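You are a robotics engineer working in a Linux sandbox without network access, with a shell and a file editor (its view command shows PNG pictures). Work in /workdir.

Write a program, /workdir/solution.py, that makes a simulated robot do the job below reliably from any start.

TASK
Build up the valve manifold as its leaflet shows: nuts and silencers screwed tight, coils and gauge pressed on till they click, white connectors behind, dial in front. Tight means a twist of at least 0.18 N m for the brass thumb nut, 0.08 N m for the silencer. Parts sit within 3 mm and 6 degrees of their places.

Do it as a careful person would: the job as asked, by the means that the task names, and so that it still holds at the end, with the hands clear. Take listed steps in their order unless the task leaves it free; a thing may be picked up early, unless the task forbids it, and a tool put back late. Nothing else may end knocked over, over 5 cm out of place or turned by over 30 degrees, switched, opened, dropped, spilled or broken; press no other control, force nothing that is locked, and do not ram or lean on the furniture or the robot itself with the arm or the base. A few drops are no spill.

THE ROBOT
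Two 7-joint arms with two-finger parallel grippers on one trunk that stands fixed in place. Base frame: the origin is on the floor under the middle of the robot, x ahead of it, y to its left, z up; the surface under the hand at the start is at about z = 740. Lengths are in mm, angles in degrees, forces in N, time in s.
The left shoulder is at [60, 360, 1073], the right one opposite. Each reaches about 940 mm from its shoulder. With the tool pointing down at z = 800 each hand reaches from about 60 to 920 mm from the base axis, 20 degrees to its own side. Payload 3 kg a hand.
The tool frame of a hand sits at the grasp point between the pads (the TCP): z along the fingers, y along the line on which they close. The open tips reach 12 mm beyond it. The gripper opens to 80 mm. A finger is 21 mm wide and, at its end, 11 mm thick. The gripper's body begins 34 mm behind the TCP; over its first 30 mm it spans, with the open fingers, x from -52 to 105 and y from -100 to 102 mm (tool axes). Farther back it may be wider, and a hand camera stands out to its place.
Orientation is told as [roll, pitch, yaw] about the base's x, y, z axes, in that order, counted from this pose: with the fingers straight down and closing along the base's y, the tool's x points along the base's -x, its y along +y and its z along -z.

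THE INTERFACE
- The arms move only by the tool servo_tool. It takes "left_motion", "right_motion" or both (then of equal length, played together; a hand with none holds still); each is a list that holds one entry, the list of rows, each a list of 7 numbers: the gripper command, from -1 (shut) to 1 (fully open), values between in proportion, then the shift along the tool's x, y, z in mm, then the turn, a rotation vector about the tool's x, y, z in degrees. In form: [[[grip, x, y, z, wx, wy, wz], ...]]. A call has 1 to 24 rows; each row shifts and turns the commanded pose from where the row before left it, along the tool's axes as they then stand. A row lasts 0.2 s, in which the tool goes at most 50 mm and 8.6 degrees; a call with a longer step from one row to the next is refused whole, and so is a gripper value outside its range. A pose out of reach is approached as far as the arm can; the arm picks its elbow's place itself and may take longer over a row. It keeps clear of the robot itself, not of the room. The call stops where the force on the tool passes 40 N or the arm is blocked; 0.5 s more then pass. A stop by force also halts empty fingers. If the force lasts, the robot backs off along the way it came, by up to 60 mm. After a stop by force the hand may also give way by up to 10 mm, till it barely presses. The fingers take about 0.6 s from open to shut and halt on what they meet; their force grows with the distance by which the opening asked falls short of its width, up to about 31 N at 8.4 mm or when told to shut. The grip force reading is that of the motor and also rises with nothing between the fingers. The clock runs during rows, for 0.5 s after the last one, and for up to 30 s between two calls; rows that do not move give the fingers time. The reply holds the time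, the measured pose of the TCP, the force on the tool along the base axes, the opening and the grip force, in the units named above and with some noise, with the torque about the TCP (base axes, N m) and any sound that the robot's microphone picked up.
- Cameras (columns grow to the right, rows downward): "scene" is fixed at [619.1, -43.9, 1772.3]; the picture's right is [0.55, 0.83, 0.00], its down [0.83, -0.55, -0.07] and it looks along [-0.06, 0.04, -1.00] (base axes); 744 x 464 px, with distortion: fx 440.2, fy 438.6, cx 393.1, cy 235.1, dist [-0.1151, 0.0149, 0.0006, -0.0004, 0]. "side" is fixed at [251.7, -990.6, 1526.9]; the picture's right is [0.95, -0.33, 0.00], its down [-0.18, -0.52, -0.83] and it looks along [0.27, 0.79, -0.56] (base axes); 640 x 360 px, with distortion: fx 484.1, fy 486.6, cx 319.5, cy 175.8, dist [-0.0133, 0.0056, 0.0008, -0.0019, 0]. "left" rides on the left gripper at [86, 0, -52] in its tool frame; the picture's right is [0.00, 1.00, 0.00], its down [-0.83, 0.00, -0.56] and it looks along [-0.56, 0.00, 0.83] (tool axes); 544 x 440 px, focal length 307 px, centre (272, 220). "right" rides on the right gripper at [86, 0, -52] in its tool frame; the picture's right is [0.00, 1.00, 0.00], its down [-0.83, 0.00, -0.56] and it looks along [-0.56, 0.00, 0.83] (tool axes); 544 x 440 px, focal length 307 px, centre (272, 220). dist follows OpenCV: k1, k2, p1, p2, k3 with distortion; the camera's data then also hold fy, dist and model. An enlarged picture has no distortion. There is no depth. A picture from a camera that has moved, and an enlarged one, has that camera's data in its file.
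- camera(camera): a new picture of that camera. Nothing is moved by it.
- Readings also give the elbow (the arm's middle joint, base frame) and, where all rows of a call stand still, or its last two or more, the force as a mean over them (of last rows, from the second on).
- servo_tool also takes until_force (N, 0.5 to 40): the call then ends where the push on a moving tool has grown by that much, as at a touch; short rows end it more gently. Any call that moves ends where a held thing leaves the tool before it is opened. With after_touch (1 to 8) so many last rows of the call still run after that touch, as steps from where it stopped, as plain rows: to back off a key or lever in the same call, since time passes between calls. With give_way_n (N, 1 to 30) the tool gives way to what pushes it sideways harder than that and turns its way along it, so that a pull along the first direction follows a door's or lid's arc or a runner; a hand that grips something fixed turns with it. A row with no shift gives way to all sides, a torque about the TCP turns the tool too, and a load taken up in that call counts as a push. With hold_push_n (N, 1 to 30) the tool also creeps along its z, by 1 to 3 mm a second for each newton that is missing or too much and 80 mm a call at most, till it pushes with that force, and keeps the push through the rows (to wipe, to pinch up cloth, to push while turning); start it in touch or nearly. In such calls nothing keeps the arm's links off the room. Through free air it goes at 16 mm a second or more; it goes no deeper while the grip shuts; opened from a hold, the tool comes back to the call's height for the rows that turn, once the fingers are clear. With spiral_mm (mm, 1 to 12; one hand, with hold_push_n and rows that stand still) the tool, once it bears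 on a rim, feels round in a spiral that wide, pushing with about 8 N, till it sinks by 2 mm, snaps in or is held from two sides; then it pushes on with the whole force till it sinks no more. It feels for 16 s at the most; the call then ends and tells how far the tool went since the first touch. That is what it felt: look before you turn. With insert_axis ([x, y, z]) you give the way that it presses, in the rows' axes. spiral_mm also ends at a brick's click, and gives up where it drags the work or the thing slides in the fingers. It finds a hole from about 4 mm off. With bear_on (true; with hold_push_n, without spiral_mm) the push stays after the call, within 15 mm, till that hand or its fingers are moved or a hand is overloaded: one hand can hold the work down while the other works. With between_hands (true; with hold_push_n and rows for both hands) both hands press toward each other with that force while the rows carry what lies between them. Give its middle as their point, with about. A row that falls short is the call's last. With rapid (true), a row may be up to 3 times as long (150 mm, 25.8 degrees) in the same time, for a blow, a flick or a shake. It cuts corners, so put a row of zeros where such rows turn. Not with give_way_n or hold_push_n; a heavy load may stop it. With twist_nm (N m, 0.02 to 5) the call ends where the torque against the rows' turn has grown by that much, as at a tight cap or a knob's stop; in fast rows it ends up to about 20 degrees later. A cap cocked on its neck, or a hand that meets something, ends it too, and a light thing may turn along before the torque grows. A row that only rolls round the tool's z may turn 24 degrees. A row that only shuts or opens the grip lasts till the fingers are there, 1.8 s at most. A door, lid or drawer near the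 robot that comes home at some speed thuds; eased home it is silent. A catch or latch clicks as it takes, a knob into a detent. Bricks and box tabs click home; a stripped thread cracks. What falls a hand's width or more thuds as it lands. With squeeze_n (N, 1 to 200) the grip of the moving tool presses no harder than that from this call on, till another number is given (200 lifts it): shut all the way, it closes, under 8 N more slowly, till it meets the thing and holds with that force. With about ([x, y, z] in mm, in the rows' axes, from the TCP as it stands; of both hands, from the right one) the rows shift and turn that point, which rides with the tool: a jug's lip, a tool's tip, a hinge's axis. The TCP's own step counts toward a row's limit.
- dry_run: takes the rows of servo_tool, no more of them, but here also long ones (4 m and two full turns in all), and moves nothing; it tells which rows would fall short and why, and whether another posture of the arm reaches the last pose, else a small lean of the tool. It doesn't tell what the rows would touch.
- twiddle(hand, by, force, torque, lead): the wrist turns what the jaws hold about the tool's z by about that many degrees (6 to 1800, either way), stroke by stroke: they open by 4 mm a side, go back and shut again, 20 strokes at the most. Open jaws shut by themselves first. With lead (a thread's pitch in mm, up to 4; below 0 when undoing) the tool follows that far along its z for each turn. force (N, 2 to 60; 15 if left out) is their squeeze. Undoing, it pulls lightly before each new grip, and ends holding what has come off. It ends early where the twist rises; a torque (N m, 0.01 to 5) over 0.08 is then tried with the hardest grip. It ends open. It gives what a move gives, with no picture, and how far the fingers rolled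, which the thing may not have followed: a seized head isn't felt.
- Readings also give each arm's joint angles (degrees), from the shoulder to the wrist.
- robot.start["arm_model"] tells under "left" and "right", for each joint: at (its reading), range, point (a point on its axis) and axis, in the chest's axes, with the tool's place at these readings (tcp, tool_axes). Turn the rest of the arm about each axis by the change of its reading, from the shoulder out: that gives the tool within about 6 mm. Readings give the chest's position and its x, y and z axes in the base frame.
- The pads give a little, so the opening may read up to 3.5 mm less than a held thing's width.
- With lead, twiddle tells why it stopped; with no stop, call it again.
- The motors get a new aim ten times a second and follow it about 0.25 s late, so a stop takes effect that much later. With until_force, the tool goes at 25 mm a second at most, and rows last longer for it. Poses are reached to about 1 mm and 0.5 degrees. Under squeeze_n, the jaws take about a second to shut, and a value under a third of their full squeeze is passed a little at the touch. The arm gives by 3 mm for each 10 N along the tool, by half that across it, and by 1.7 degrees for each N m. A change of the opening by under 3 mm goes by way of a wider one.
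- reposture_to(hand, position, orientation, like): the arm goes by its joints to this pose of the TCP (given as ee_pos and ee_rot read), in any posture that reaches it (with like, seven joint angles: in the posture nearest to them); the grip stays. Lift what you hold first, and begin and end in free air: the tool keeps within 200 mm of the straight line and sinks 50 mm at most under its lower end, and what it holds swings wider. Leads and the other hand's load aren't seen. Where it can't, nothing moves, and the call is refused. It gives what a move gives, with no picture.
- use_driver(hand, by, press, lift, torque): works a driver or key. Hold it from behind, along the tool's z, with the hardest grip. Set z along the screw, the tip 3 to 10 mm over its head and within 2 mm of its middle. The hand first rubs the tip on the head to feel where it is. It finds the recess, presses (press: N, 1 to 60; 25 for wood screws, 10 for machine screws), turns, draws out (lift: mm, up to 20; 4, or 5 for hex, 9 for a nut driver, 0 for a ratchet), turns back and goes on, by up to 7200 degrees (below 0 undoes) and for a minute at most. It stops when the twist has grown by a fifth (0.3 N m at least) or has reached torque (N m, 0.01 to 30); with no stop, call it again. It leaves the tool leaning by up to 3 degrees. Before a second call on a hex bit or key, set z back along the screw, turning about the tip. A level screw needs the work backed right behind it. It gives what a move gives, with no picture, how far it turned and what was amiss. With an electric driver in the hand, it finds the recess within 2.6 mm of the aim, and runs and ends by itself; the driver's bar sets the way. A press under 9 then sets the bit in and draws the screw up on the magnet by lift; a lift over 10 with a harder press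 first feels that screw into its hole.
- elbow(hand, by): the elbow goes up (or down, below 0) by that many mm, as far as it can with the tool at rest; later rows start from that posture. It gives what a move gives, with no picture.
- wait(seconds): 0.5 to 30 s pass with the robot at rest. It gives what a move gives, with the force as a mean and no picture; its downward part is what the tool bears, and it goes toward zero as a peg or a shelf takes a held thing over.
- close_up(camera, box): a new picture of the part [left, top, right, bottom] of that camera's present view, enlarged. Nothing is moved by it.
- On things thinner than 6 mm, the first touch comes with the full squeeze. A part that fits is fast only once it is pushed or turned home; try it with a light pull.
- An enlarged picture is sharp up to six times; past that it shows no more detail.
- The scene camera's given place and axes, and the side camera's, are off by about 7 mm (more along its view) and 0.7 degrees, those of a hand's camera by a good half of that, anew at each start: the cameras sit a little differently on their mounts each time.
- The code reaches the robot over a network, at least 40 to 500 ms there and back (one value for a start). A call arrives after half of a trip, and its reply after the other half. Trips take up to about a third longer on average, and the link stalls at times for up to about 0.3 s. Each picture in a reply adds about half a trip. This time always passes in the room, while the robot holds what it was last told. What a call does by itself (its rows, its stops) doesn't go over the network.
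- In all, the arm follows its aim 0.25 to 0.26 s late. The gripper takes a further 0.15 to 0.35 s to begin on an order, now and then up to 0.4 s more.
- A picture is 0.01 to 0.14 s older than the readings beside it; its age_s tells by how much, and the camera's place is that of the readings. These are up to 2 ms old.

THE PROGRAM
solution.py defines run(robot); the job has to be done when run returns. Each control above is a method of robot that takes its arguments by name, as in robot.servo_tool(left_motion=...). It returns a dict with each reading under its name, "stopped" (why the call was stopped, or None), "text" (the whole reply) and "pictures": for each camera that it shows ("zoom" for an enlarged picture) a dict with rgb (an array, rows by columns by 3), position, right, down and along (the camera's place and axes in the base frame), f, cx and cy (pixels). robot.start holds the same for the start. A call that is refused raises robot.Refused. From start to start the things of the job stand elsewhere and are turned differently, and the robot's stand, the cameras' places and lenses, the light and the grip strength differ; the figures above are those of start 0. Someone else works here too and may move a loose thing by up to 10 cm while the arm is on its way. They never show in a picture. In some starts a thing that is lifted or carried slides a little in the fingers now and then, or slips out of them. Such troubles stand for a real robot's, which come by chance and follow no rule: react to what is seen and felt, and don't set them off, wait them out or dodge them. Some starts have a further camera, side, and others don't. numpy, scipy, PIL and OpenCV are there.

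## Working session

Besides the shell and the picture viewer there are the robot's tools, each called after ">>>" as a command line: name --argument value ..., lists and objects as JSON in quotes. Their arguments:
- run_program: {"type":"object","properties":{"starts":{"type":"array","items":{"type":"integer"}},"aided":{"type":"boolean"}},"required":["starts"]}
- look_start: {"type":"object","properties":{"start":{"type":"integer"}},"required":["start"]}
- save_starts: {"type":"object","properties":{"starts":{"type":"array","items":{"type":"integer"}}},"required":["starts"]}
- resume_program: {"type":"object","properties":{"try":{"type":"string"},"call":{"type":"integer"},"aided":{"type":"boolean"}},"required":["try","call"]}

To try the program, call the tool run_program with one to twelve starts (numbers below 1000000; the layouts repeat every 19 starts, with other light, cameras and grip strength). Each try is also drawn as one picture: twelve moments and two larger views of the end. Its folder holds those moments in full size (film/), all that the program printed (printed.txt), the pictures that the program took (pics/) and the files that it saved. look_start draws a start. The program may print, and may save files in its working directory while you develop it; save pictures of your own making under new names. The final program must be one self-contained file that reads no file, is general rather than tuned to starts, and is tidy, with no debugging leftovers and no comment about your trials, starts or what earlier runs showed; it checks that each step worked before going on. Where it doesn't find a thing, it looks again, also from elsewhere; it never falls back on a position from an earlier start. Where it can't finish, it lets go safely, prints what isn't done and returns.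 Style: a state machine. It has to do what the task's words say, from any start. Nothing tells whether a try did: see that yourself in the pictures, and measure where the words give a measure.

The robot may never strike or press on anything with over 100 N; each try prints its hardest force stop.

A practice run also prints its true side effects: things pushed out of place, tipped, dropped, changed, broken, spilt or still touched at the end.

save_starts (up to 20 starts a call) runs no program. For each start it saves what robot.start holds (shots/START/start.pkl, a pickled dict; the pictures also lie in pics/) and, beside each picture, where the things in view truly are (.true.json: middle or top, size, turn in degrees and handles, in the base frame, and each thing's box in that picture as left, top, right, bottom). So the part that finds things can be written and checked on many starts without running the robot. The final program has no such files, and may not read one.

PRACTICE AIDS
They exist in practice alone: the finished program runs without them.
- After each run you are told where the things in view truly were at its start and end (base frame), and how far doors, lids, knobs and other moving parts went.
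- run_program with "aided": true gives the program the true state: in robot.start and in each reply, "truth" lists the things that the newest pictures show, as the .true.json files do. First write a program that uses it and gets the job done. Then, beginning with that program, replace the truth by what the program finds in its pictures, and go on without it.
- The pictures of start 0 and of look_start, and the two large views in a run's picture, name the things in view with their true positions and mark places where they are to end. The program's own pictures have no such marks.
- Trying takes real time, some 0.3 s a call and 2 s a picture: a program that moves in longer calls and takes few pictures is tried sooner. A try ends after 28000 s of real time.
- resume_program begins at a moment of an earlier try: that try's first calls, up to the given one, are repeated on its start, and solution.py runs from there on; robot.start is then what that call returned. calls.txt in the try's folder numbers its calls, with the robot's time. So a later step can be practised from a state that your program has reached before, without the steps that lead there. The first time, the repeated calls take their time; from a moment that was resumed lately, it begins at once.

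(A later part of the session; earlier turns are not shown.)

```bash
cd /workdir; cat dev/env.py; cat dev/v.py; cat src/20_shapes.py
```

```text
import pickle,time,glob,json,os,sys
for f in sorted(glob.glob('/workdir/src/*.py')): exec(compile(open(f).read(),f,'exec'))
np.set_printoptions(precision=2,suppress=True,linewidth=200)
def pp(p): return f'{p[:3,3]} r{rotation_vector(p).round(1)}'
def unpack(d,lens):
    v=View.__new__(View); v.__dict__.update(d); v.lens=lens; v.maps={}
    if 'jpg' in d: v.rgb=cv2.imdecode(d['jpg'],1)[:,:,::-1].copy()
    v.size=vec(*v.rgb.shape[1::-1]); return v
def loadrun(path):
    d=pickle.load(open(path,'rb')); L={}
    for s,m in d['mounts'].items(): L[s]=Lens(); L[s].mount=m
    for k in ('survey','close','cal'): d[k]=[unpack(x,L[s]) for s,x in d.get(k,[])]
    d['lens']=L; return d
class FakeHand(Hand):
    def __init__(s,side,shoulder=None,lens=None):
        s.side=side; s.outward=1 if side=='left' else -1; s.shoulder=vec(60,360*s.outward,1073) if shoulder is None else shoulder
        s.balls=BODY_BALLS*(1,s.outward,1); s.load=NO_LOAD; s.shunned=[]; s.lens=lens or Lens(); s.aim=s.park=placed(tool_down(),(450,400*s.outward,1000))
class Run:
    def __init__(s,name):
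        s.d=d=pickle.load(open(f'/workdir/runs/{name}/data.pkl','rb')); s.L={}
        for k,m in d['mounts'].items(): s.L[k]=Lens(); s.L[k].mount=m; s.L[k].gain=d['gains'][k]
        s.F=d['frame']; s.snaps=d['snaps']; s.hands=[FakeHand(k,d['shoulders'][k],s.L[k]) for k in('right','left')]; s.cache={}
    def view(s,n):
        if n not in s.cache: x=s.d['views'][n]; s.cache[n]=unpack(x,s.L[x['side']])
        return s.cache[n]
    def snap(s,n,tag=None): return [x for x in s.snaps if n in x['views'] and tag in(None,x['tag'])][-1]
    def scene(s,x):
        sc=Scene(s.F); sc.rack=sc.rack_home=x['rack']; sc.leaflet=x['leaflet']; sc.parts=[Part(k,p) for k,p in x['parts']]
        for q,f in zip(sc.seats,x.get('done',[])): q.passes_done=f
        return sc
def draw(im,view,shape,pose,others=(),col=None,sc=1):
    e=Edges(shape,pose,view,others,1.2)
    if not e.count: return
    uv=(view.project(apply(pose,shape.points[e.index]))+.5)*sc-.5
    for (u,v),s in zip(uv,e.support()):
        cv2.circle(im,(int(u*16),int(v*16)),14,col or ((0,255,0) if s>.3 else (255,0,255)),-1,cv2.LINE_AA,4)
def crop(im,view,P,span,size=320,sc=1):
    u,v=view.project(P)*sc; r=span/2*view.scale(P)*sc; k=size/2/r
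    return cv2.warpAffine(im,np.array([[k,0,size/2-u*k],[0,k,size/2-v*k]]),(size,size),flags=cv2.INTER_CUBIC)
def shot(view,items,P,span,size=320,label='',others=()):
    sc=max(1,size/(span*view.scale(P))); im=cv2.resize(view.rgb,None,fx=sc,fy=sc,interpolation=cv2.INTER_CUBIC)
    for s,p in items: draw(im,view,s,p,others,sc=sc)
    im=np.ascontiguousarray(crop(im,view,P,span,size,sc)[::-1,::-1]); cv2.putText(im,label,(3,13),0,.45,(255,255,0),1); return im
def sheet(ims,cols,f='/tmp/a.png'):
    ims=list(ims); ims+=[ims[0]*0]*(-len(ims)%cols)
    cv2.imwrite(f,np.vstack([np.hstack(ims[i:i+cols]) for i in range(0,len(ims),cols)])[:,:,::-1])
KIND={'valve gasket':'gasket','blanking block':'block','clamp bar':'bar','solenoid coil':'coil','brass thumb nut':'nut'}
def truepose(t):
    k=KIND.get(t['name'],t['name']); s=SHAPES[k]
    return k,shift(*t['centre'])@turn(z=t.get('yaw',-90)+90)@shift(*-s.centre)
exec(open('/workdir/dev/env.py').read())
# usage: v.py run span x y z(rel) views...
R=Run(sys.argv[1]); span=float(sys.argv[2]); P=apply(R.F,[float(a) for a in sys.argv[3:6]])
ns=[int(a) for a in sys.argv[6:]]
size=int(os.environ.get('S',400))
ims=[]
for n in ns:
    v=R.view(n); items=[]
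    if os.environ.get('D'):
        items=R.scene(R.snap(n)).things()[1:]
    ims.append(shot(v,items,P,span,size,str(n)))
sheet(ims,min(len(ims),int(os.environ.get('C',3))))
# ---------------------------------------------------------------- shapes

# Pale or glossy things show their edges less well, so less is asked of a fit to them.
LEAST_AGREEMENT = {"steel": 0.22, "white": 0.22, "red": 0.25, "yellow": 0.25, "blue": 0.25}


def spread(start, end, spacing):
    """Points on the lines from start to end."""
    count = math.ceil(np.linalg.norm(end - start, axis=-1).max() / spacing) + 1
    return np.linspace(start, end, count).reshape(-1, 3)


class Solid:
    """A convex prism: an outline drawn up from one height to another in its own frame."""

    def __init__(self, outline, low, high, colour, frame=None):
        frame = np.eye(4) if frame is None else frame
        outline = np.array(outline, float)
        sides = np.roll(outline, -1, axis=0) - outline
        walls = unit(np.stack([sides[:, 1], -sides[:, 0], np.zeros(len(sides))], axis=1))
        self.colour, self.is_round = colour, len(outline) > 8
        self.bottom, self.top = (apply(frame, np.c_[outline, np.full(len(outline), z)]) for z in (low, high))
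        self.corners = np.concatenate([self.bottom, self.top])
        self.normals = np.concatenate([walls, [-UP, UP]]) @ frame[:3, :3].T
        self.offsets = (self.corners @ self.normals.T).max(axis=0)
        self.centre = self.corners.mean(axis=0)
        self.radius = np.linalg.norm(self.corners - self.centre, axis=1).max()
        self.is_thin = np.ptp(outline, axis=0).max() < 9

    def edges(self):
        """Start, end, the normals of both faces, and whether the faces blend."""
        count = len(self.bottom)
        for k in range(count):
            following = (k + 1) % count
            yield self.bottom[k], self.bottom[following], self.normals[k], self.normals[-2], False
            yield self.top[k], self.top[following], self.normals[k], self.normals[-1], False
            yield self.bottom[k], self.top[k], self.normals[k], self.normals[k - 1], self.is_round

    def gap(self, points):
        """Roughly the distance of points from the solid, negative inside it."""
        return (np.inner(self.normals, points).T - self.offsets).T.max(axis=0)

    def hides(self, points, eye, grow):
        """Whether the solid, grown by that much, stands between the points and the eye."""
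        ahead = points @ self.normals.T - self.offsets - grow
        rate = (eye - points) @ self.normals.T
        crossing = -ahead / np.where(abs(rate) < 1e-9, 1e-9, rate)
        enter = np.where(rate < 0, crossing, 0).max(axis=1)
        leave = np.where(rate >= 0, crossing, 1).min(axis=1)
        return np.maximum(enter, 0) < np.minimum(leave, 1)

    def rims(self, spacing):
        """Points along the lower and the upper outline."""
        return [np.concatenate([spread(a, b, spacing) for a, b in zip(ring, np.roll(ring, -1, axis=0))])
                for ring in (self.bottom, self.top)]

    def skin(self, spacing):
        """Points that cover the solid's surface."""
        rims = self.rims(spacing)
        points = np.concatenate([spread(*rims, spacing)] + [spread(rim, rim * 0 + rim.mean(0), spacing) for rim in rims])
        cells = np.round(points / (0.75 * spacing)).astype(int)
        return np.concatenate([points[np.unique(cells, axis=0, return_index=True)[1]], self.corners])

    def patches(self, spacing):
        """Points on the faces, and for each its normal times the area that it stands for."""
        stride = max(1, len(self.bottom) // 8)
        low, high = self.bottom[::stride], self.top[::stride]
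        quads = [(low[k - 1], low[k], high[k], high[k - 1]) for k in range(len(low))]
        for ring in (low[::-1], high):
            middle = ring.mean(axis=0)
            quads += [ring] if len(ring) == 4 else [(middle, ring[k - 1], ring[k], middle) for k in range(len(ring))]
        points, areas = [], []
        for a, b, c, d in quads:
            counts = [max(1, round(np.linalg.norm(side) / spacing)) for side in (b - a, c - b)]
            for u, v in itertools.product(*((np.arange(count) + 0.5) / count for count in counts)):
                along, across = (1 - v) * (b - a) + v * (c - d), (1 - u) * (d - a) + u * (c - b)
                points.append(a + u * (b - a) + v * across)
                areas.append(np.cross(along, across) / np.prod(counts))
        return np.array(points), np.array(areas)


def box(xs, ys, zs, colour=None):
    return Solid([(xs[0], ys[0]), (xs[1], ys[0]), (xs[1], ys[1]), (xs[0], ys[1])], *zs, colour)


def rod(radius, zs, colour=None, frame=None, sides=24):
    angles = (np.arange(sides) + 0.5) * 2 * math.pi / sides
    return Solid(radius * np.c_[np.cos(angles), np.sin(angles)], *zs, colour, frame)


class Shape:
    """Solids with round marks on their faces, and points along their edges and on their faces.

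    rests are the shape's own directions that can point up when it lies on the table;
    prints are solids within which its faces have another colour, or no certain one.
    """

    def __init__(self, solids, rings=(), rests=((0, 0, 1),), prints=(), spacing=2.0, bevel=0.35, roughness=0.35):
        self.solids, self.rests, self.roughness = solids, unit(np.array(rests, float)), roughness
        self.colour = solids[0].colour
        self.least_agreement = LEAST_AGREEMENT.get(self.colour, 0.3)
        self.corners = np.concatenate([solid.corners for solid in solids])
        self.centre = (self.corners.min(axis=0) + self.corners.max(axis=0)) / 2
        self.radius = np.linalg.norm(self.corners - self.centre, axis=1).max()
        self.main_axis = (abs(solids[0].normals[-1]) if solids[0].is_round else np.ptp(self.corners, axis=0)).argmax()
        self.is_flat, self.has_stem = np.ptp(self.corners[:, 2]) < 10, self.corners[:, 2].min() < 0
        self.skin = np.concatenate([solid.skin(1.5 * spacing) for solid in solids])
        self.hull = np.concatenate([solid.skin(1.8 if solid.is_thin else 2.5 * spacing) for solid in solids]
                                   + [rim for solid in solids for rim in solid.rims(4 if solid.is_round else 1.2)])
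        marks = []
        for solid in solids:
            for start, end, first, second, blends in solid.edges():
                count = max(1, round(np.linalg.norm(end - start) / spacing))
                outward = unit(first + second)
                for share in (np.arange(count) + 0.5) / count:
                    point = start + share * (end - start) - (0 if blends else bevel) * outward
                    marks.append((point, unit(end - start), first, second, outward, blends, False, solid.colour))
        for frame, radius in rings:
            for angle in np.arange(0, 360, 30 if radius < 10 else 10):
                rim = frame @ turn(z=angle) @ shift(radius)
                marks.append((rim[:3, 3], rim[:3, 1], rim[:3, 2], rim[:3, 2], -rim[:3, 0], False, True, self.colour))
        (self.points, self.tangents, self.first, self.second,
         self.outward, self.blends, self.is_ring, self.colours) = map(np.array, zip(*marks))
        self.patches, patch = [], max(4.5, math.sqrt(np.linalg.norm(solids[0].patches(100)[1], axis=1).sum() / 110))
        for solid in solids:
            points, areas = solid.patches(patch)
            bare = np.ones(len(points), bool)
            for other in solids:
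                bare &= (other.gap(points + 0.3 * unit(areas)) > 0) | (other is solid)
            for painted in [*prints, *(rod(radius, (-0.1, 0.1), None, frame) for frame, radius in rings), solid]:
                inside = bare & (painted.gap(points) < 0.01)
                bare &= ~inside
                if painted.colour and inside.any():
                    self.patches.append((painted.colour, points[inside], areas[inside]))

    def gap(self, points):
        return np.min([solid.gap(points) for solid in self.solids], axis=0)

    def resting(self, orientation, place):
        """The pose in which the shape touches the table with its centre over that place."""
        corners = apply(placed(orientation, 0), self.corners - self.centre)
        return placed(orientation, (place[0], place[1], TABLE_Z - corners[:, 2].min())) @ shift(*-self.centre)


def bores(radius, places, low, high):
    """Both mouths of upright holes through a part."""
    return [(frame, radius) for x, y in places for frame in (shift(x, y, high), shift(x, y, low) @ DOWN)]


def valve_shape(colour):
    return Shape([box((-28, 28), (-10, 10), (0, 24), colour), rod(4, (24, 42), "steel", shift(ARMATURE_X), 12),
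                  box((-28.35, -23), (-10.35, 10.35), (8.2, 23.7), "black")],
                 rests=[(0, 0, 1), (0, 1, 0), (0, -1, 0), (1, 0, 0), (-1, 0, 0), (0.45, 0, -1)],
                 prints=[box((-18, 18), (-11, 11), (8, 23)), rod(8, (23, 43), frame=shift(ARMATURE_X))])


TABLE_Z = 740.0
MANIFOLD_HEIGHT = 32.0
ARMATURE_X = 14.0
STUD_X, STUD_Y = -16.0, 86.0
STATIONS = (54.0, 18.0, -18.0, -54.0)
PORTS = np.array([(x, y, 0) for y in STATIONS for x in (-10, 0, 10)], float)
PINS = np.array([(x, y, 0) for y in STATIONS for x in (-21, 21)], float)
SOCKETS = np.array([(8, 127, 0), (12, -124, 0), (12, -170, 0)], float)

RACK_HOLES = np.array([(0, 60, 0), (0, 0, 0), (0, -52, 0)], float)

MANIFOLD = Shape(
    [box((-32, 32), (-192, 147), (-26, 0), "steel"), box((-36, 36), (-210, 165), (-32, -26), "black")]
    + [rod(3, (0, 45), "steel", shift(STUD_X, y), 8) for y in (-STUD_Y, STUD_Y)]
    + [rod(2, (0, 9), "steel", shift(*pin), 6) for pin in PINS]
    + [rod(6, (32, 46), "steel", shift(0, y, -15) @ turn(y=-90), 8) for y in STATIONS + (127,)], spacing=3)
RACK = Shape(
    [box((-20, 20), (-70, 80), (-17, 0), "steel"), box((-34, 34), (-70, 280), (-20, -17), "steel")]
    + [box((-24, 24), (y - 5, y + 5), (-17, -8), "steel") for y in (115, 165, 215, 265)], spacing=4)
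LEAFLET = Shape([box((0, 60), (-275, 240), (0, 340), "white")], spacing=30)
LEAFLET_LEAN = 18.0
# The room that is left to the leaflets of the workplaces to the right and the left: foot and span, from the manifold.
NEIGHBOURS = [(125, (-1000, -428)), (240, (385, 900))]

SHAPES = {
    "gasket": Shape([box((-28, 28), (-10, 10), (0, 2), "orange")],
                    bores(2.75, [(x, 0) for x in (-21, -10, 0, 10, 21)], 0, 2), bevel=0.15),
    "blue valve": valve_shape("blue"),
    "yellow valve": valve_shape("yellow"),
    "red valve": valve_shape("red"),
    "block": Shape([box((-28, 28), (-10, 10), (0, 24), "green")], [(shift(x) @ DOWN, 2.75) for x in (-21, 21)],
                   rests=[(0, 0, 1), (0, 1, 0), (1, 0, 0), (0, 0, -1)]),
    "bar": Shape([box((-9, 9), (-97, 97), (0, 8), "steel")], bores(3.75, [(0, -STUD_Y), (0, STUD_Y)], 0, 8),
                 rests=[(0, 0, 1), (1, 0, 0)], spacing=3.5),
    "nut": Shape([rod(13, (5.3, 15), "brass"), rod(8, (0, 5.3), "brass", sides=12)], bores(3.4, [(0, 0)], 0, 15),
                 rests=[(0, 0, 1), (0, 0, -1), (1, 0, 0)], bevel=0.2, roughness=0.45),
    "coil": Shape([box((-11, 11), (-11, 11), (0, 24), "black"), box((11, 18.7), (-8, 8), (4, 20), "white")],
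                  bores(4.5, [(0, 0)], 0, 24), rests=[(0, 0, 1), (0, 1, 0), (0, -1, 0), (1, 0, 0), (-1, 0, 0), (0, 0, -1)],
                  spacing=1.5, bevel=0.45),
    "silencer": Shape([rod(10.9, (6, 34), "white"), rod(8.4, (0, 6), "brass", sides=12),
                       rod(4.7, (-8, 0), "brass", sides=12)], rests=[(1, 0, 0), (0, 0, -1), (0, 0, 1)], roughness=0.7),
    "gauge": Shape([rod(20, (-10, 10), "black", shift(z=30.3) @ turn(y=90), 32),
                    box((-7, 7), (-7, 7), (0, 11), "brass"), rod(4, (-12, 0), "steel", sides=12)],
                   [(shift(-10, 0, 30.3) @ turn(y=-90), 18.1)],
                   rests=[(0, 0, 1), (1, 0, 0), (-1, 0, 0), (0, 1, 0.38), (0, -1, 0.38)],
                   prints=[rod(17, (-1, 1), "white", shift(-10, 0, 30.3) @ turn(y=90))]),
}
HALF_TURNS = [np.eye(4), turn(z=180)]
ALL_TURNS = [turn(z=angle) for angle in range(0, 360, 15)]
# A coil turned over like this looks the same, but doesn't click home.
COIL_FLIP = shift(z=24) @ turn(x=180)


def twins(kind):
    """The turns about its own z that leave a part as it was."""
    if kind in ("nut", "silencer"):
        return ALL_TURNS
    return HALF_TURNS if kind in ("gasket", "block", "bar") else HALF_TURNS[:1]
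```

```bash
cd /workdir; grep -v '^ *$' runs/034_start77/log.txt | awk '$1>2160 && $1<2200' | cut -c1-420; echo;  grep -v '^ *$' runs/034_start85/log.txt | awk '$1>425 && $1<475' | cut -c1-300; grep -c "out of reach" runs/03[34]_*/log.txt | tr '\n' ' '; grep -h "out of reach" runs/03[34]_*/log.txt | cut -c1-300 | head -40
```

```text
2163.4       stop right stopped in row 7 (right hand): the force on the tool changed by as muc [-0.1  0.7  0.6]
2163.4     feel 3 True miss [ 0.67 -0.88 -0.23] F [-0.1  0.7  0.6] w 32.2
2165.8     grip 0 {'squeeze_n': 5} -> 21.7 5.3 [ 0.8  0.7 -0.5]
2167.1     grip 0 {'squeeze_n': 200} -> 20.8 31.8 [-0.2  0.4  0.1]
2167.1 carry
2181.9 line_up
2183.8       text ['right hand out of reach, approached as far as the arm can: row 6 (row 6: joint 6 at its end (1 is at the shoulder); short by 5.0 mm and 0.0 degrees)']
2183.8     held d [ 0.04 -0.    0.58] r [ 0.1 -0.2 -0. ] a 0.42 v 131
2183.8 insert
2187.7       text ['right hand out of reach, approached as far as the arm can: row 4 (row 4: joint 6 at its end (1 is at the shoulder); short by 6.0 mm and 0.0 degrees)']
2189.5       text ['right hand out of reach, approached as far as the arm can: row 5 (row 5: joint 6 at its end (1 is at the shoulder); short by 6.0 mm and 0.0 degrees)']
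2190.7       text ['right hand out of reach, approached as far as the arm can: row 2 (row 2: joint 6 at its end (1 is at the shoulder); short by 6.0 mm and 0.0 degrees)']
2191.8       text ['right hand out of reach, approached as far as the arm can: row 2 (row 2: joint 6 at its end (1 is at the shoulder); short by 6.0 mm and 0.0 degrees)']
2193.4       text ['right hand out of reach, approached as far as the arm can: row 4 (row 4: joint 6 at its end (1 is at the shoulder); short by 4.0 mm and 0.0 degrees)']
2194.9       text ['right hand out of reach, approached as far as the arm can: row 4 (row 4: joint 6 at its end (1 is at the shoulder); short by 4.0 mm and 0.0 degrees)']
2194.9     feel 4 False miss [ 2.91  1.42 39.72] F [-0.6  1.  -0.2] w 20.7
2196.7       text ['right hand out of reach, approached as far as the arm can: row 5 (row 5: joint 6 at its end (1 is at the shoulder); short by 0.0 mm and 0.0 degrees)']
2196.7     rub [1. 0.] [  13.92 -168.13   33.7 ] r[  -2.2   -1.  -165.2] [-0.4  0.1  0.3]
2198.7       text ['right hand out of reach, approached as far as the arm can: row 6 (row 6: joint 6 at its end (1 is at the shoulder); short by 3.0 mm and 0.0 degrees)']
2199.6     feel 4 False miss [ 2.81  2.22 31.92] F [0.2 0.1 0.1] w 20.7

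 441.3     also gasket  [-76.26 -20.56 -31.05] r[   1.1   -1.4 -125.4] d [ 4.06 -1.35  0.81] 2.0 a 0.69 v [39, 40, 41]
 441.3     also bar  [ 84.1   45.42 -31.9 ] r[ -0.   0. 173.] d [ 0.61 -0.83 -0.01] 179.9 a 0.39 v [39, 40, 41]
 441.3     stock 17 rack [183.17 -16.78 -12.02] r[ 0.  -0.1 -0.3] leaflet [236.   0. -32.] r[-0. 18.  0.] cpu 6 v [39, 40, 41]
 441.3 choose
 441.3    3 gasket right cost 8.7 w 56 60 G [-0.   -5.95 15.64] r[-110.4 -110.4  -29.6] lean 31 30  out  cpu 2.1
 441.3     joints [[32, 17, -10, 123, 4, 40, -131], [-34, -25, 29, 152, 15, 50, -17]]
 441.3 approach
 458.7     SUBJ gasket  [-76.25 -20.17 -30.95] r[   0.2   -0.  -125.3] d [0.03 0.38 0.11] 1.4 a 0.78 v [42, 43]
 458.7    3 gasket right cost 8.8 w 56 60 G [-0.   -5.95 15.64] r[-110.4 -110.4  -29.6] lean 30 30  out  cpu 2.9
 458.7 grasp
 473.3       stop right stopped in row 7 (right hand): the force on the tool changed by as muc [-0.1 -0.2  1.1]
 473.3     feel 3 True miss [-1.74 -0.78 -0.29] F [-0.1 -0.2  1.1] w 60.3
runs/033_start59/log.txt:5 runs/033_start63/log.txt:0 runs/033_start67/log.txt:0 runs/033_start68/log.txt:0 runs/033_start72/log.txt:0 runs/033_start73/log.txt:0 runs/034_start76/log.txt:0 runs/034_start77/log.txt:20 runs/034_start79/log.txt:0 runs/034_start80/log.txt:0 runs/034_start81/log.txt:0 runs/034_start83/log.txt:0 runs/034_start84/log.txt:0 runs/034_start85/log.txt:0 runs/034_start88/log.txt:0 runs/034_start89/log.txt:0 runs/034_start93/log.txt:0 runs/034_start94/log.txt:0 1240.9       text ['right hand out of reach, approached as far as the arm can: row 15 (row 15: joint 1, 7 at its end (1 is at the shoulder); short by 1.0 mm and 3.0 degrees)']
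1412.4       text ['right hand out of reach, approached as far as the arm can: row 11 (row 11: joint 1 at its end (1 is at the shoulder); short by 6.0 mm and 0.0 degrees)']
1413.5       text ['right hand out of reach, approached as far as the arm can: row 2 (row 2: joint 1 at its end (1 is at the shoulder); short by 3.0 mm and 0.0 degrees)']
1414.3       text ['right hand out of reach, approached as far as the arm can: row 1 (row 1: joint 1 at its end (1 is at the shoulder); short by 4.0 mm and 0.0 degrees)']
1415.1       text ['right hand out of reach, approached as far as the arm can: row 1 (row 1: joint 1 at its end (1 is at the shoulder); short by 4.0 mm and 0.0 degrees)']
2183.8       text ['right hand out of reach, approached as far as the arm can: row 6 (row 6: joint 6 at its end (1 is at the shoulder); short by 5.0 mm and 0.0 degrees)']
2187.7       text ['right hand out of reach, approached as far as the arm can: row 4 (row 4: joint 6 at its end (1 is at the shoulder); short by 6.0 mm and 0.0 degrees)']
2189.5       text ['right hand out of reach, approached as far as the arm can: row 5 (row 5: joint 6 at its end (1 is at the shoulder); short by 6.0 mm and 0.0 degrees)']
2190.7       text ['right hand out of reach, approached as far as the arm can: row 2 (row 2: joint 6 at its end (1 is at the shoulder); short by 6.0 mm and 0.0 degrees)']
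2191.8       text ['right hand out of reach, approached as far as the arm can: row 2 (row 2: joint 6 at its end (1 is at the shoulder); short by 6.0 mm and 0.0 degrees)']
2193.4       text ['right hand out of reach, approached as far as the arm can: row 4 (row 4: joint 6 at its end (1 is at the shoulder); short by 4.0 mm and 0.0 degrees)']
2194.9       text ['right hand out of reach, approached as far as the arm can: row 4 (row 4: joint 6 at its end (1 is at the shoulder); short by 4.0 mm and 0.0 degrees)']
2196.7       text ['right hand out of reach, approached as far as the arm can: row 5 (row 5: joint 6 at its end (1 is at the shoulder); short by 0.0 mm and 0.0 degrees)']
2198.7       text ['right hand out of reach, approached as far as the arm can: row 6 (row 6: joint 6 at its end (1 is at the shoulder); short by 3.0 mm and 0.0 degrees)']
2201.4       text ['right hand out of reach, approached as far as the arm can: row 5 (row 5: joint 6 at its end (1 is at the shoulder); short by 0.0 mm and 0.0 degrees)']
2207.7       text ['right hand out of reach, approached as far as the arm can: row 4 (row 4: joint 6 at its end (1 is at the shoulder); short by 1.0 mm and 0.0 degrees)']
2209.0       text ['right hand out of reach, approached as far as the arm can: row 3 (row 3: joint 6 at its end (1 is at the shoulder); short by 4.0 mm and 0.0 degrees)']
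2211.0       text ['right hand out of reach, approached as far as the arm can: row 6 (row 6: joint 6 at its end (1 is at the shoulder); short by 1.0 mm and 0.0 degrees)']
2213.1       text ['right hand out of reach, approached as far as the arm can: row 7 (row 7: joint 6 at its end (1 is at the shoulder); short by 4.0 mm and 1.0 degrees)']
2214.1       text ['right hand out of reach, approached as far as the arm can: row 1 (row 1: joint 6 at its end (1 is at the shoulder); short by 3.0 mm and 1.0 degrees)']
2217.4       text ['right hand out of reach, approached as far as the arm can: row 1 (row 1: joint 6 at its end (1 is at the shoulder); short by 3.0 mm and 1.0 degrees)']
2218.4       text ['right hand out of reach, approached as far as the arm can: row 1 (row 1: joint 6 at its end (1 is at the shoulder); short by 3.0 mm and 1.0 degrees)']
2219.4       text ['right hand out of reach, approached as far as the arm can: row 1 (row 1: joint 6 at its end (1 is at the shoulder); short by 4.0 mm and 1.0 degrees)']
2222.1       text ['right hand out of reach, approached as far as the arm can: row 3 (row 3: joint 6 at its end (1 is at the shoulder); short by 3.0 mm and 0.0 degrees)']
2224.1       text ['right hand out of reach, approached as far as the arm can: row 6 (row 6: joint 6 at its end (1 is at the shoulder); short by 0.0 mm and 0.0 degrees)']
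```

```bash
cd /workdir; cat src/30_view.py src/32_colour.py src/35_calib.py src/40_fit.py
```

```text
# ---------------------------------------------------------------- pictures

CAMERA_IN_TOOL = np.array([[0, -0.8264, -0.5631, 86], [1, 0, 0, 0],
                           [0, -0.5631, 0.8264, -52], [0, 0, 0, 1]])
PICTURE_SIZE, FOCAL = vec(544, 440), 307


class Lens:
    """What is learnt about a hand's camera: its true mount and its colour cast."""

    def __init__(self):
        self.mount = CAMERA_IN_TOOL.copy()
        self.gain = np.ones(3, np.float32)


class View:
    """What a hand's camera takes in at a pose and an opening of the hand, with the picture if there is one."""

    def __init__(self, lens, tool, opening, picture=None):
        self.lens, self.tool, self.opening = lens, tool, opening
        self.focal, self.size, self.centre = FOCAL, PICTURE_SIZE, PICTURE_SIZE / 2 - 0.5
        self.maps = {}
        if picture is not None:
            self.rgb = np.asarray(picture["rgb"], np.uint8)
            self.focal, self.size = picture["f"], vec(*self.rgb.shape[1::-1])
            self.centre = vec(picture["cx"], picture["cy"]) - 0.5

    @property
    def camera(self):
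        return self.tool @ self.lens.mount

    def project(self, points):
        local = apply(inverse(self.camera), points)
        return self.centre + self.focal * local[..., :2] / np.maximum(local[..., 2:], 1.0)

    def rays(self, pixels):
        flat = (np.asarray(pixels, float) - self.centre) / self.focal
        return np.concatenate([flat, np.ones_like(flat[..., :1])], -1) @ self.camera[:3, :3].T

    def onto(self, pixels, height):
        """Where the rays of these pixels meet a level plane."""
        eye, rays = self.camera[:3, 3], self.rays(pixels)
        return eye + rays * ((height - eye[2]) / np.minimum(rays[..., 2:], -1e-3))

    def scale(self, points):
        """Pixels per mm at these points."""
        return self.focal / np.maximum(apply(inverse(self.camera), points)[..., 2], 1.0)

    @property
    def magnification(self):
        """Pixels per mm on the bench, in the middle of the picture."""
        return float(self.scale(self.onto(self.size / 2, TABLE_Z + 10)))

    def covers(self, pixels, margin=2):
        return np.all((pixels >= margin) & (pixels <= self.size - 1 - margin), axis=-1)

    def grey(self):
        return cv2.cvtColor(self.rgb, cv2.COLOR_RGB2GRAY).astype(np.float32)

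    def smoothed(self, step=1.0):
        """Colours without the camera's cast, blurred to suit samples that many pixels apart."""
        sigma = 0.6 if step < 1.5 else 1.0 if step < 3 else 1.8
        if sigma not in self.maps:
            self.maps[sigma] = cv2.GaussianBlur(self.rgb.astype(np.float32), (0, 0), sigma) * (self.lens.gain / 255)
        return self.maps[sigma]


def sample(image, pixels):
    pixels = np.asarray(pixels, np.float32)
    return cv2.remap(image, pixels[..., 0], pixels[..., 1], cv2.INTER_LINEAR,
                     borderMode=cv2.BORDER_REPLICATE)


def plane_grid(xs, ys, z=0.0):
    x, y = np.meshgrid(xs, ys, indexing="ij")
    return np.stack([x, y, np.full(x.shape, z)], axis=-1)


def disc(radius):
    size = 2 * int(round(radius)) + 1
    return cv2.getStructuringElement(cv2.MORPH_ELLIPSE, (size, size))


HUES = {"orange": (13.3, 6, 0.45), "red": (2.8, 6, 0.5), "yellow": (48, 7, 0.55), "brass": (40.5, 6.5, 0.42),
        "green": (131, 25, 0.25), "blue": (218, 12, 0.45)}
GREYS = ("steel", "white", "black")
TABLE_COLOUR = vec(155, 148, 136)


def ramp(values, low, high):
    return np.clip((values - low) / (high - low), 0, 1)


def likeness(colours, name):
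    """From 0 to 1, how much each colour looks like the named one."""
    hue, saturation, value = cv2.split(cv2.cvtColor(np.ascontiguousarray(colours, np.float32), cv2.COLOR_RGB2HSV))
    if name in HUES:
        middle, width, least = HUES[name]
        off = abs((hue - middle + 180) % 360 - 180)
        vivid = ramp(saturation, least - 0.12, least + 0.05) * ramp(value, 0.06, 0.14)
        return vivid * ramp(off, 1.4 * width, 0.7 * width)
    if name == "black":
        return ramp(value, 0.4, 0.27) * ramp(saturation * value, 0.07, 0.035)
    warmth = (colours[..., 0] - colours[..., 2]) / (value + 0.02)
    if name == "white":
        return ramp(value, 0.22, 0.4) * ramp(saturation, 0.22, 0.14) * ramp(warmth, 0.1, 0.05) * ramp(warmth, -0.08, -0.03)
    return ramp(saturation, 0.4, 0.28) * ramp(warmth, 0.07, 0.0)


def colour_gain(view, manifold):
    """The gains that give the table around the manifold its proper colour."""
    grid = plane_grid(np.r_[-95:-55:4, 50:125:4], np.arange(-250, 250, 4), -MANIFOLD_HEIGHT)
    pixels = view.project(apply(manifold, grid))
    colours = sample(view.rgb.astype(np.float32) + 1, pixels)[view.covers(pixels)]
    brightness = colours.mean(axis=1, keepdims=True)
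    return (TABLE_COLOUR / np.median(colours / brightness, axis=0) / np.median(brightness)).astype(np.float32)


# ---------------------------------------------------------------- manifold and camera mounts

def dark_spots(view, frame, xs, ys, radius):
    """How much darker than its surroundings each point of the frame's plane looks."""
    step = xs[1] - xs[0]
    pixels = view.project(apply(frame, plane_grid(xs, ys)))
    flat = cv2.GaussianBlur(sample(view.grey(), pixels), (0, 0), 0.6)
    around = cv2.morphologyEx(flat, cv2.MORPH_CLOSE, disc(radius / step))
    return (1 - flat / np.maximum(around, 20)) * (around > 20) * view.covers(pixels)


def match_manifold(view, frame, reach, yaws):
    """The level pose near the frame that best explains the holes and pins in the view, with its score.

    Several heights are tried, since the camera may sit nearer or farther than it is said to.
    """
    return max((match_holes(view, frame @ shift(z=rise), reach, yaws) for rise in range(-18, 19, 6)),
               key=lambda match: match[0])


def match_holes(view, frame, reach, yaws):
    step = 0.75
    xs = np.arange(-reach[0] - 90, reach[0] + 90, step)
    ys = np.arange(-reach[1] - 190, reach[1] + 190, step)
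    small, large = (cv2.GaussianBlur(dark_spots(view, frame, xs, ys, radius), (0, 0), 1.3)
                    for radius in (4.5, 9))
    sight = apply(inverse(frame), view.camera[:3, 3])
    pins = PINS + vec(*(-4 * sight[:2] / sight[2]), 0)
    rows, columns = int(2 * reach[0] / step), int(2 * reach[1] / step)
    best = 0, frame
    for yaw in yaws:
        total = np.zeros((rows, columns), np.float32)
        for spots, points, weight in ((small, PORTS, 1), (small, pins, 0.5), (large, SOCKETS, 1)):
            for x, y, _ in apply(turn(z=yaw), points):
                i, j = int(round((x + 90) / step)), int(round((y + 190) / step))
                total += weight * np.minimum(spots[i:i + rows, j:j + columns], 0.45)
        i, j = np.unravel_index(total.argmax(), total.shape)
        if total[i, j] > best[0]:
            best = total[i, j], frame @ shift(i * step - reach[0], j * step - reach[1]) @ turn(z=yaw)
    return best


def port_pixels(view, frame):
    """The ports that the view shows clearly: their places on the manifold and their pixels."""
    xs = np.arange(-6, 6.01, 0.2)
    grid = plane_grid(xs, xs)
    radius = np.linalg.norm(grid, axis=-1)
    grey, found = view.grey(), []
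    for port in PORTS:
        centre = port.copy()
        for _ in range(4):
            pixels = view.project(apply(frame, centre + grid))
            patch = sample(grey, pixels)
            dark, light = np.median(patch[radius < 1.8]), np.percentile(patch[abs(radius - 4) < 0.5], 35)
            weight = np.clip((light - patch) / max(light - dark, 1) * 2 - 0.5, 0, 1) * (radius < 4)
            centre = centre + (grid * weight[..., None]).sum((0, 1)) / max(weight.sum(), 1)
        is_round = weight[abs(radius - 3.7) < 0.3].mean() < 0.06 and weight[radius < 2].mean() > 0.9
        if is_round and dark < 0.75 * light and view.covers(pixels).all():
            found.append((port, view.project(apply(frame, centre))))
    return found


def adjust(sightings, frame):
    """Fits the manifold's pose and the cameras' mounts to the ports seen.

    The mounts are updated in place. Returns the pose and the misfit in mm.
    """
    lenses = list({id(view.lens): view.lens for view, _ in sightings}.values())

    def unpack(x):
        for k, lens in enumerate(lenses):
            error = x[4 + 6 * k:10 + 6 * k]
            lens.mount = CAMERA_IN_TOOL @ shift(*error[:3]) @ turn(*error[3:])
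        return frame @ shift(*x[:3]) @ turn(z=x[3])

    def misfits(x):
        pose, result = unpack(x), []
        for view, found in sightings:
            points = apply(pose, [port for port, _ in found])
            result.append((view.project(points) - [pixel for _, pixel in found]) / view.scale(points)[:, None])
        return np.concatenate(result).ravel()

    weights = np.concatenate([[0, 0, 0.02, 0]] + [[0.03] * 3 + [0.3] * 3] * len(lenses))
    x = least_squares(lambda x: np.concatenate([misfits(x), weights * x]), np.zeros(len(weights)),
                      loss="soft_l1", f_scale=0.3).x
    return unpack(x), float(np.sqrt(np.mean(misfits(x) ** 2)))


# ---------------------------------------------------------------- fitting shapes to pictures

FREE = vec(0.01, 0.01, 0.01, 0.01, 0.01, 0.01)
LEVEL = vec(0.01, 0.01, 50, 50, 50, 0.01)
BETWEEN_PADS = vec(10, 5, 0.1, 5, 0.5, 5)
ALONG_PADS = vec(0.05, 5, 0.1, 5, 0.5, 5)
LENGTHWISE_STEPS = (0, -5, 5, -10, 10, -15, 15, -20, 20)


@functools.cache
def finger_solids(opening):
    half = opening / 2
    outlines = ([(-7, half), (11.5, half), (11.5, half + 15), (-7, half + 15)],
                [(-36, half + 9), (-7, half + 6), (-7, half + 16), (-25, half + 26), (-36, half + 26)])
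    return [Solid([(z, sign * y) for z, y in outline][::sign], -10, 10, None, turn(y=-90))
            for outline in outlines for sign in (1, -1)]


def in_sight(view, points, others, grow=1.0):
    """Which points are in the picture, and hidden neither by the fingers nor by other things."""
    eye = view.camera[:3, 3]
    seen = view.covers(view.project(points), 4) & ((points - eye) @ view.camera[:3, 2] > 20)
    middle = points.mean(axis=0)
    spread = np.linalg.norm(points - middle, axis=1).max()
    sight = unit(eye - middle)
    for solids, pose, margin in [(finger_solids(round(view.opening)), view.tool, grow)] + [(s.solids, p, -0.6) for s, p in others]:
        back = inverse(pose)
        centres = apply(pose, [solid.centre for solid in solids]) - middle
        aside = np.linalg.norm(np.cross(centres, sight), axis=1)
        for solid, offset in zip(solids, aside):
            if offset < solid.radius + spread + 2:
                seen &= ~solid.hides(apply(back, points), apply(back, eye), margin)
    return seen


class Edges:
    """The edges that one view shows near those of a shape in a pose."""

    def __init__(self, shape, pose, view, others, reach):
        eye = apply(inverse(pose), view.camera[:3, 3])
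        sight = eye - shape.points
        first, second = ((normals * sight).sum(axis=1) > 0 for normals in (shape.first, shape.second))
        chosen = np.flatnonzero((first != second) | (first & second & ~shape.blends))
        for solid in shape.solids:
            chosen = chosen[~solid.hides(shape.points[chosen], eye, -0.5)]
        self.total = len(chosen)
        if len(chosen):
            chosen = chosen[in_sight(view, apply(pose, shape.points[chosen]), others)]
        self.count = len(chosen)
        if not self.count:
            return
        self.index, self.shape = chosen, shape
        local = shape.points[chosen]
        points = apply(pose, local)
        across = unit(np.cross(shape.tangents[chosen], sight[chosen]))
        across *= np.sign((across * shape.outward[chosen]).sum(axis=1, keepdims=True) + 1e-9)
        self.jacobian = np.c_[across, np.radians(np.cross(local - shape.centre, across))]
        self.pixel = float(1 / view.scale(points).mean())
        step = max(0.7 * self.pixel, reach / 12)
        span = math.ceil(reach / step) + 3
        offsets = np.arange(-span, span + 1) * step
        lines = local[:, None] + offsets[:, None] * across[:, None]
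        along = shape.tangents[chosen][:, None] * np.where(shape.is_ring[chosen], 0.3, 0.6)[:, None, None]
        image = view.smoothed(step / self.pixel)
        colours = np.mean([sample(image, view.project(apply(pose, lines + k * along))) for k in (-1, 0, 1)], axis=0)
        roots = np.sqrt(colours + 0.02)
        change = np.linalg.norm(roots[:, 2:] - roots[:, :-2], axis=-1)
        strength = change / (change + 0.035)
        like = np.zeros(colours.shape[:2], np.float32)
        for colour in set(shape.colours[chosen]):
            rows = shape.colours[chosen] == colour
            like[rows] = np.maximum(likeness(colours[rows], colour), 0.4 * (colour in ("steel", "white")))
        self.is_outline = (first != second)[chosen] | shape.is_ring[chosen]
        inside, outside = np.maximum(like[:, :-6], like[:, 1:-5]), np.minimum(like[:, 6:], like[:, 5:-1])
        fits = np.where(self.is_outline[:, None], inside * (1 - 0.5 * outside), np.maximum(inside, outside))
        before, here, after = change[:, 1:-3], change[:, 2:-2], change[:, 3:-1]
        peaks = strength[:, 2:-2] * (0.15 + 0.85 * fits) * (here > before) * (here >= after)
        places = offsets[3:-3] + step * np.clip(0.5 * (after - before) / (2 * here - before - after + 1e-6), -0.5, 0.5)
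        best = np.argsort(-peaks, axis=1)[:, :4]
        self.places, self.peaks = np.take_along_axis(places, best, 1), np.take_along_axis(peaks, best, 1)

    def support(self):
        """For each edge point, how well the picture bears it out, from 0 to 1."""
        width = math.hypot(self.shape.roughness, 0.7 * self.pixel)
        return (self.peaks * np.exp(-0.5 * (self.places / width) ** 2)).max(axis=1)


def nudge(shape, pose, change):
    """The pose shifted and turned about the shape's centre, in its own axes."""
    return pose @ shift(*(shape.centre + change[:3])) @ turn(*change[3:]) @ shift(*-shape.centre)


def refine(shape, pose, views, others=(), reach=3.0, stiffness=FREE, frame=None):
    """Moves the shape till its edges lie on those of the views.

    stiffness weighs the shifts and turns that lead away from the given pose, along the axes
    of the frame, or else along those of the base and about the shape's centre.
    """
    start = pose
    frame = shift(*apply(pose, shape.centre)) if frame is None else frame
    lever = np.cross(np.eye(3), apply(inverse(pose), frame[:3, 3]) - shape.centre).T
    to_frame = np.kron(np.eye(2), (inverse(frame) @ pose)[:3, :3])
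    to_frame[:3, 3:] = to_frame[:3, :3] @ np.radians(lever)
    spring = to_frame.T @ np.diag(stiffness) @ to_frame
    for reach in [r for r in (reach, reach / 2, reach / 4) if r > 1.2] + [1.2, 0.8]:
        found = [edges for edges in (Edges(shape, pose, view, others, max(reach, 2 / view.scale(pose[:3, 3])))
                                     for view in views) if edges.count]
        if not found:
            break
        jacobian, places, peaks = (np.concatenate([getattr(edges, name) for edges in found])
                                   for name in ("jacobian", "places", "peaks"))
        blur = np.concatenate([np.full(edges.count, 0.7 * edges.pixel) for edges in found])[:, None]
        back = np.r_[apply(inverse(pose) @ start, shape.centre) - shape.centre, rotation_vector(inverse(pose) @ start)]
        change = np.zeros(6)
        for width in np.geomspace(0.6 * reach, 0.2 * reach, 8):
            variance = width ** 2 + blur ** 2
            weights = peaks ** 2 * np.exp(-0.5 * (places - (jacobian @ change)[:, None]) ** 2 / variance)
            weights /= (weights.sum(axis=1, keepdims=True) + 0.08) * variance * 20
            change = np.linalg.solve((jacobian.T * weights.sum(axis=1)) @ jacobian + spring,
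                                     jacobian.T @ (weights * places).sum(axis=1) + spring @ back)
        pose = nudge(shape, pose, change)
    return pose


class Fit:
    """A pose of a shape, and how well some views bear it out."""

    def __init__(self, shape, pose, views, others=()):
        self.shape, self.pose, self.views, self.others = shape, pose, views, others
        found = [Edges(shape, pose, view, others, max(1.2, 2.5 / view.scale(pose[:3, 3]))) for view in views]
        found = [edges for edges in found if edges.count > 0.2 * edges.total]
        support = np.concatenate([[0]] + [edges.support() for edges in found])
        weights = np.concatenate([[1]] + [np.where(edges.is_outline, 1, 0.5) / edges.pixel for edges in found])
        self.agreement, self.weight = float(support @ weights / weights.sum()), weights.sum()

    def merit(self):
        """A measure for choosing between poses of one thing; it counts the colours of small features too.

        Much of the room is as grey as steel, so that colour says little in a pose's favour.
        """
        total = (self.agreement - 0.12) * self.weight * (1 + 0.1 * max(self.pose[2, 2], 0))
        features = [patch for patch in self.shape.patches if patch[0] != self.shape.colour]
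        for view, (colour, points, areas) in itertools.product(self.views, features):
            eye, placed_points = apply(inverse(self.pose), view.camera[:3, 3]), apply(self.pose, points)
            seen = in_sight(view, placed_points, self.others) & ~self.shape.solids[0].hides(points, eye, -0.3)
            like = likeness(sample(view.smoothed(), view.project(placed_points)[None]), colour)[0]
            like -= 0.9 if colour == "steel" else 0.4
            total += 0.2 * view.scale(self.pose[:3, 3]) * (seen * np.maximum(areas @ unit(eye), 0)) @ like
        return total


@functools.cache
def lookalikes(shape):
    """The turns that leave a shape's main body about where it was."""
    body, found = shape.solids[0], []
    for rotation in Rotation.create_group("O").as_rotvec(degrees=True):
        change = shift(*body.centre) @ turn(*rotation) @ shift(*-body.centre)
        if body.gap(apply(change, body.corners)).max() < 2.5:
            found.append(change)
    return found


def righted(shape, pose):
    """The pose turned into the shape's nearest rest."""
    up = min(shape.rests @ pose[:3, :3].T, key=lambda rest: angle_between(rest, UP))
    return placed(turn(*swing(up, UP)) @ pose, pose[:3, 3])


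def laid_down(shape, pose, eye, floor):
    """The pose at rest that looks about the same from the eye, or None.

    The shape stands upright with its origin at the floor's height, or without one lies on the table.
    """
    centre = apply(pose, shape.centre)
    level = shape.resting(righted(shape, pose) if floor is None else turn(*swing(pose[:3, 2], UP)) @ pose, centre)
    if floor is not None:
        level[2, 3] = floor
    rise = apply(level, shape.centre)[2] - centre[2]
    if twist(level, pose) > 9 or not -5 < rise < 8:
        return None
    return shift(*(rise * (centre - eye)[:2] / (centre - eye)[2])) @ level


def fit(shape, pose, views, others, floors):
    """The best fit near a pose.

    It also tries the shape moved along its length, turned round, and at rest on the table or a floor.
    """
    pose = refine(shape, pose, views, others)
    if shape.is_flat:
        starts = [pose @ shift(*step * np.eye(3)[shape.main_axis]) for step in LENGTHWISE_STEPS]
        pose = max((Fit(shape, refine(shape, start, views, others), views, others) for start in starts),
                   key=lambda option: option.agreement).pose
    turned = [Fit(shape, pose @ change, views, others) for change in lookalikes(shape)]
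    fits = []
    for option in sorted(turned, key=lambda option: -option.merit)[:1 + len(turned) // 8]:
        free = refine(shape, option.pose, views, others, 2.0)
        if apply(free, shape.corners)[:, 2].min() > TABLE_Z - 1.5:
            fits.append(Fit(shape, free, views, others))
        for floor in (None, *floors):
            level = laid_down(shape, free, views[-1].camera[:3, 3], floor)
            if level is not None:
                fits.append(Fit(shape, refine(shape, level, views, others, 2.0, LEVEL), views, others))
                fits[-1].merit *= 1.07
    return max(fits, key=lambda option: option.merit, default=Fit(shape, pose, (), others))


def fit_held(shape, pose, view, contact):
    """The best fit of a part that may have slid between the pads, or swivelled about their contact.

    One view tells little of depth, so a slide along the pads is believed only if it is plain to see.
    """
    closing = view.tool[:3, 1]
    sideways = unit(np.cross(closing, UP))
    frame = shift(*apply(view.tool, contact))
    frame[:3, :3] = np.stack([sideways, closing, np.cross(sideways, closing)], axis=1)
    changes = [(0, drop, angle, BETWEEN_PADS) for drop in (0, -3, 3, 7, 11) for angle in (0, -10, 10, -22, 22)]
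    changes += [(step, drop, 0, ALONG_PADS) for step in LENGTHWISE_STEPS for drop in (0, 4)]
    options = []
    for step, drop, angle, stiffness in changes:
        start = frame @ shift(step, 0, -drop) @ turn(y=angle) @ inverse(frame) @ pose
        result = Fit(shape, refine(shape, start, [view], (), 3.0, stiffness, frame), [view])
        doubt = 0.05 * bool(options) + 0.012 * abs(drop) + 0.006 * abs(angle) + 0.05 * (stiffness is ALONG_PADS)
        if stiffness is BETWEEN_PADS or abs(apply(result.pose - pose, shape.centre) @ sideways) > 2.5:
            options.append((result.agreement * (1 - doubt), result))
    return max(options, key=lambda option: option[0])[1]
```

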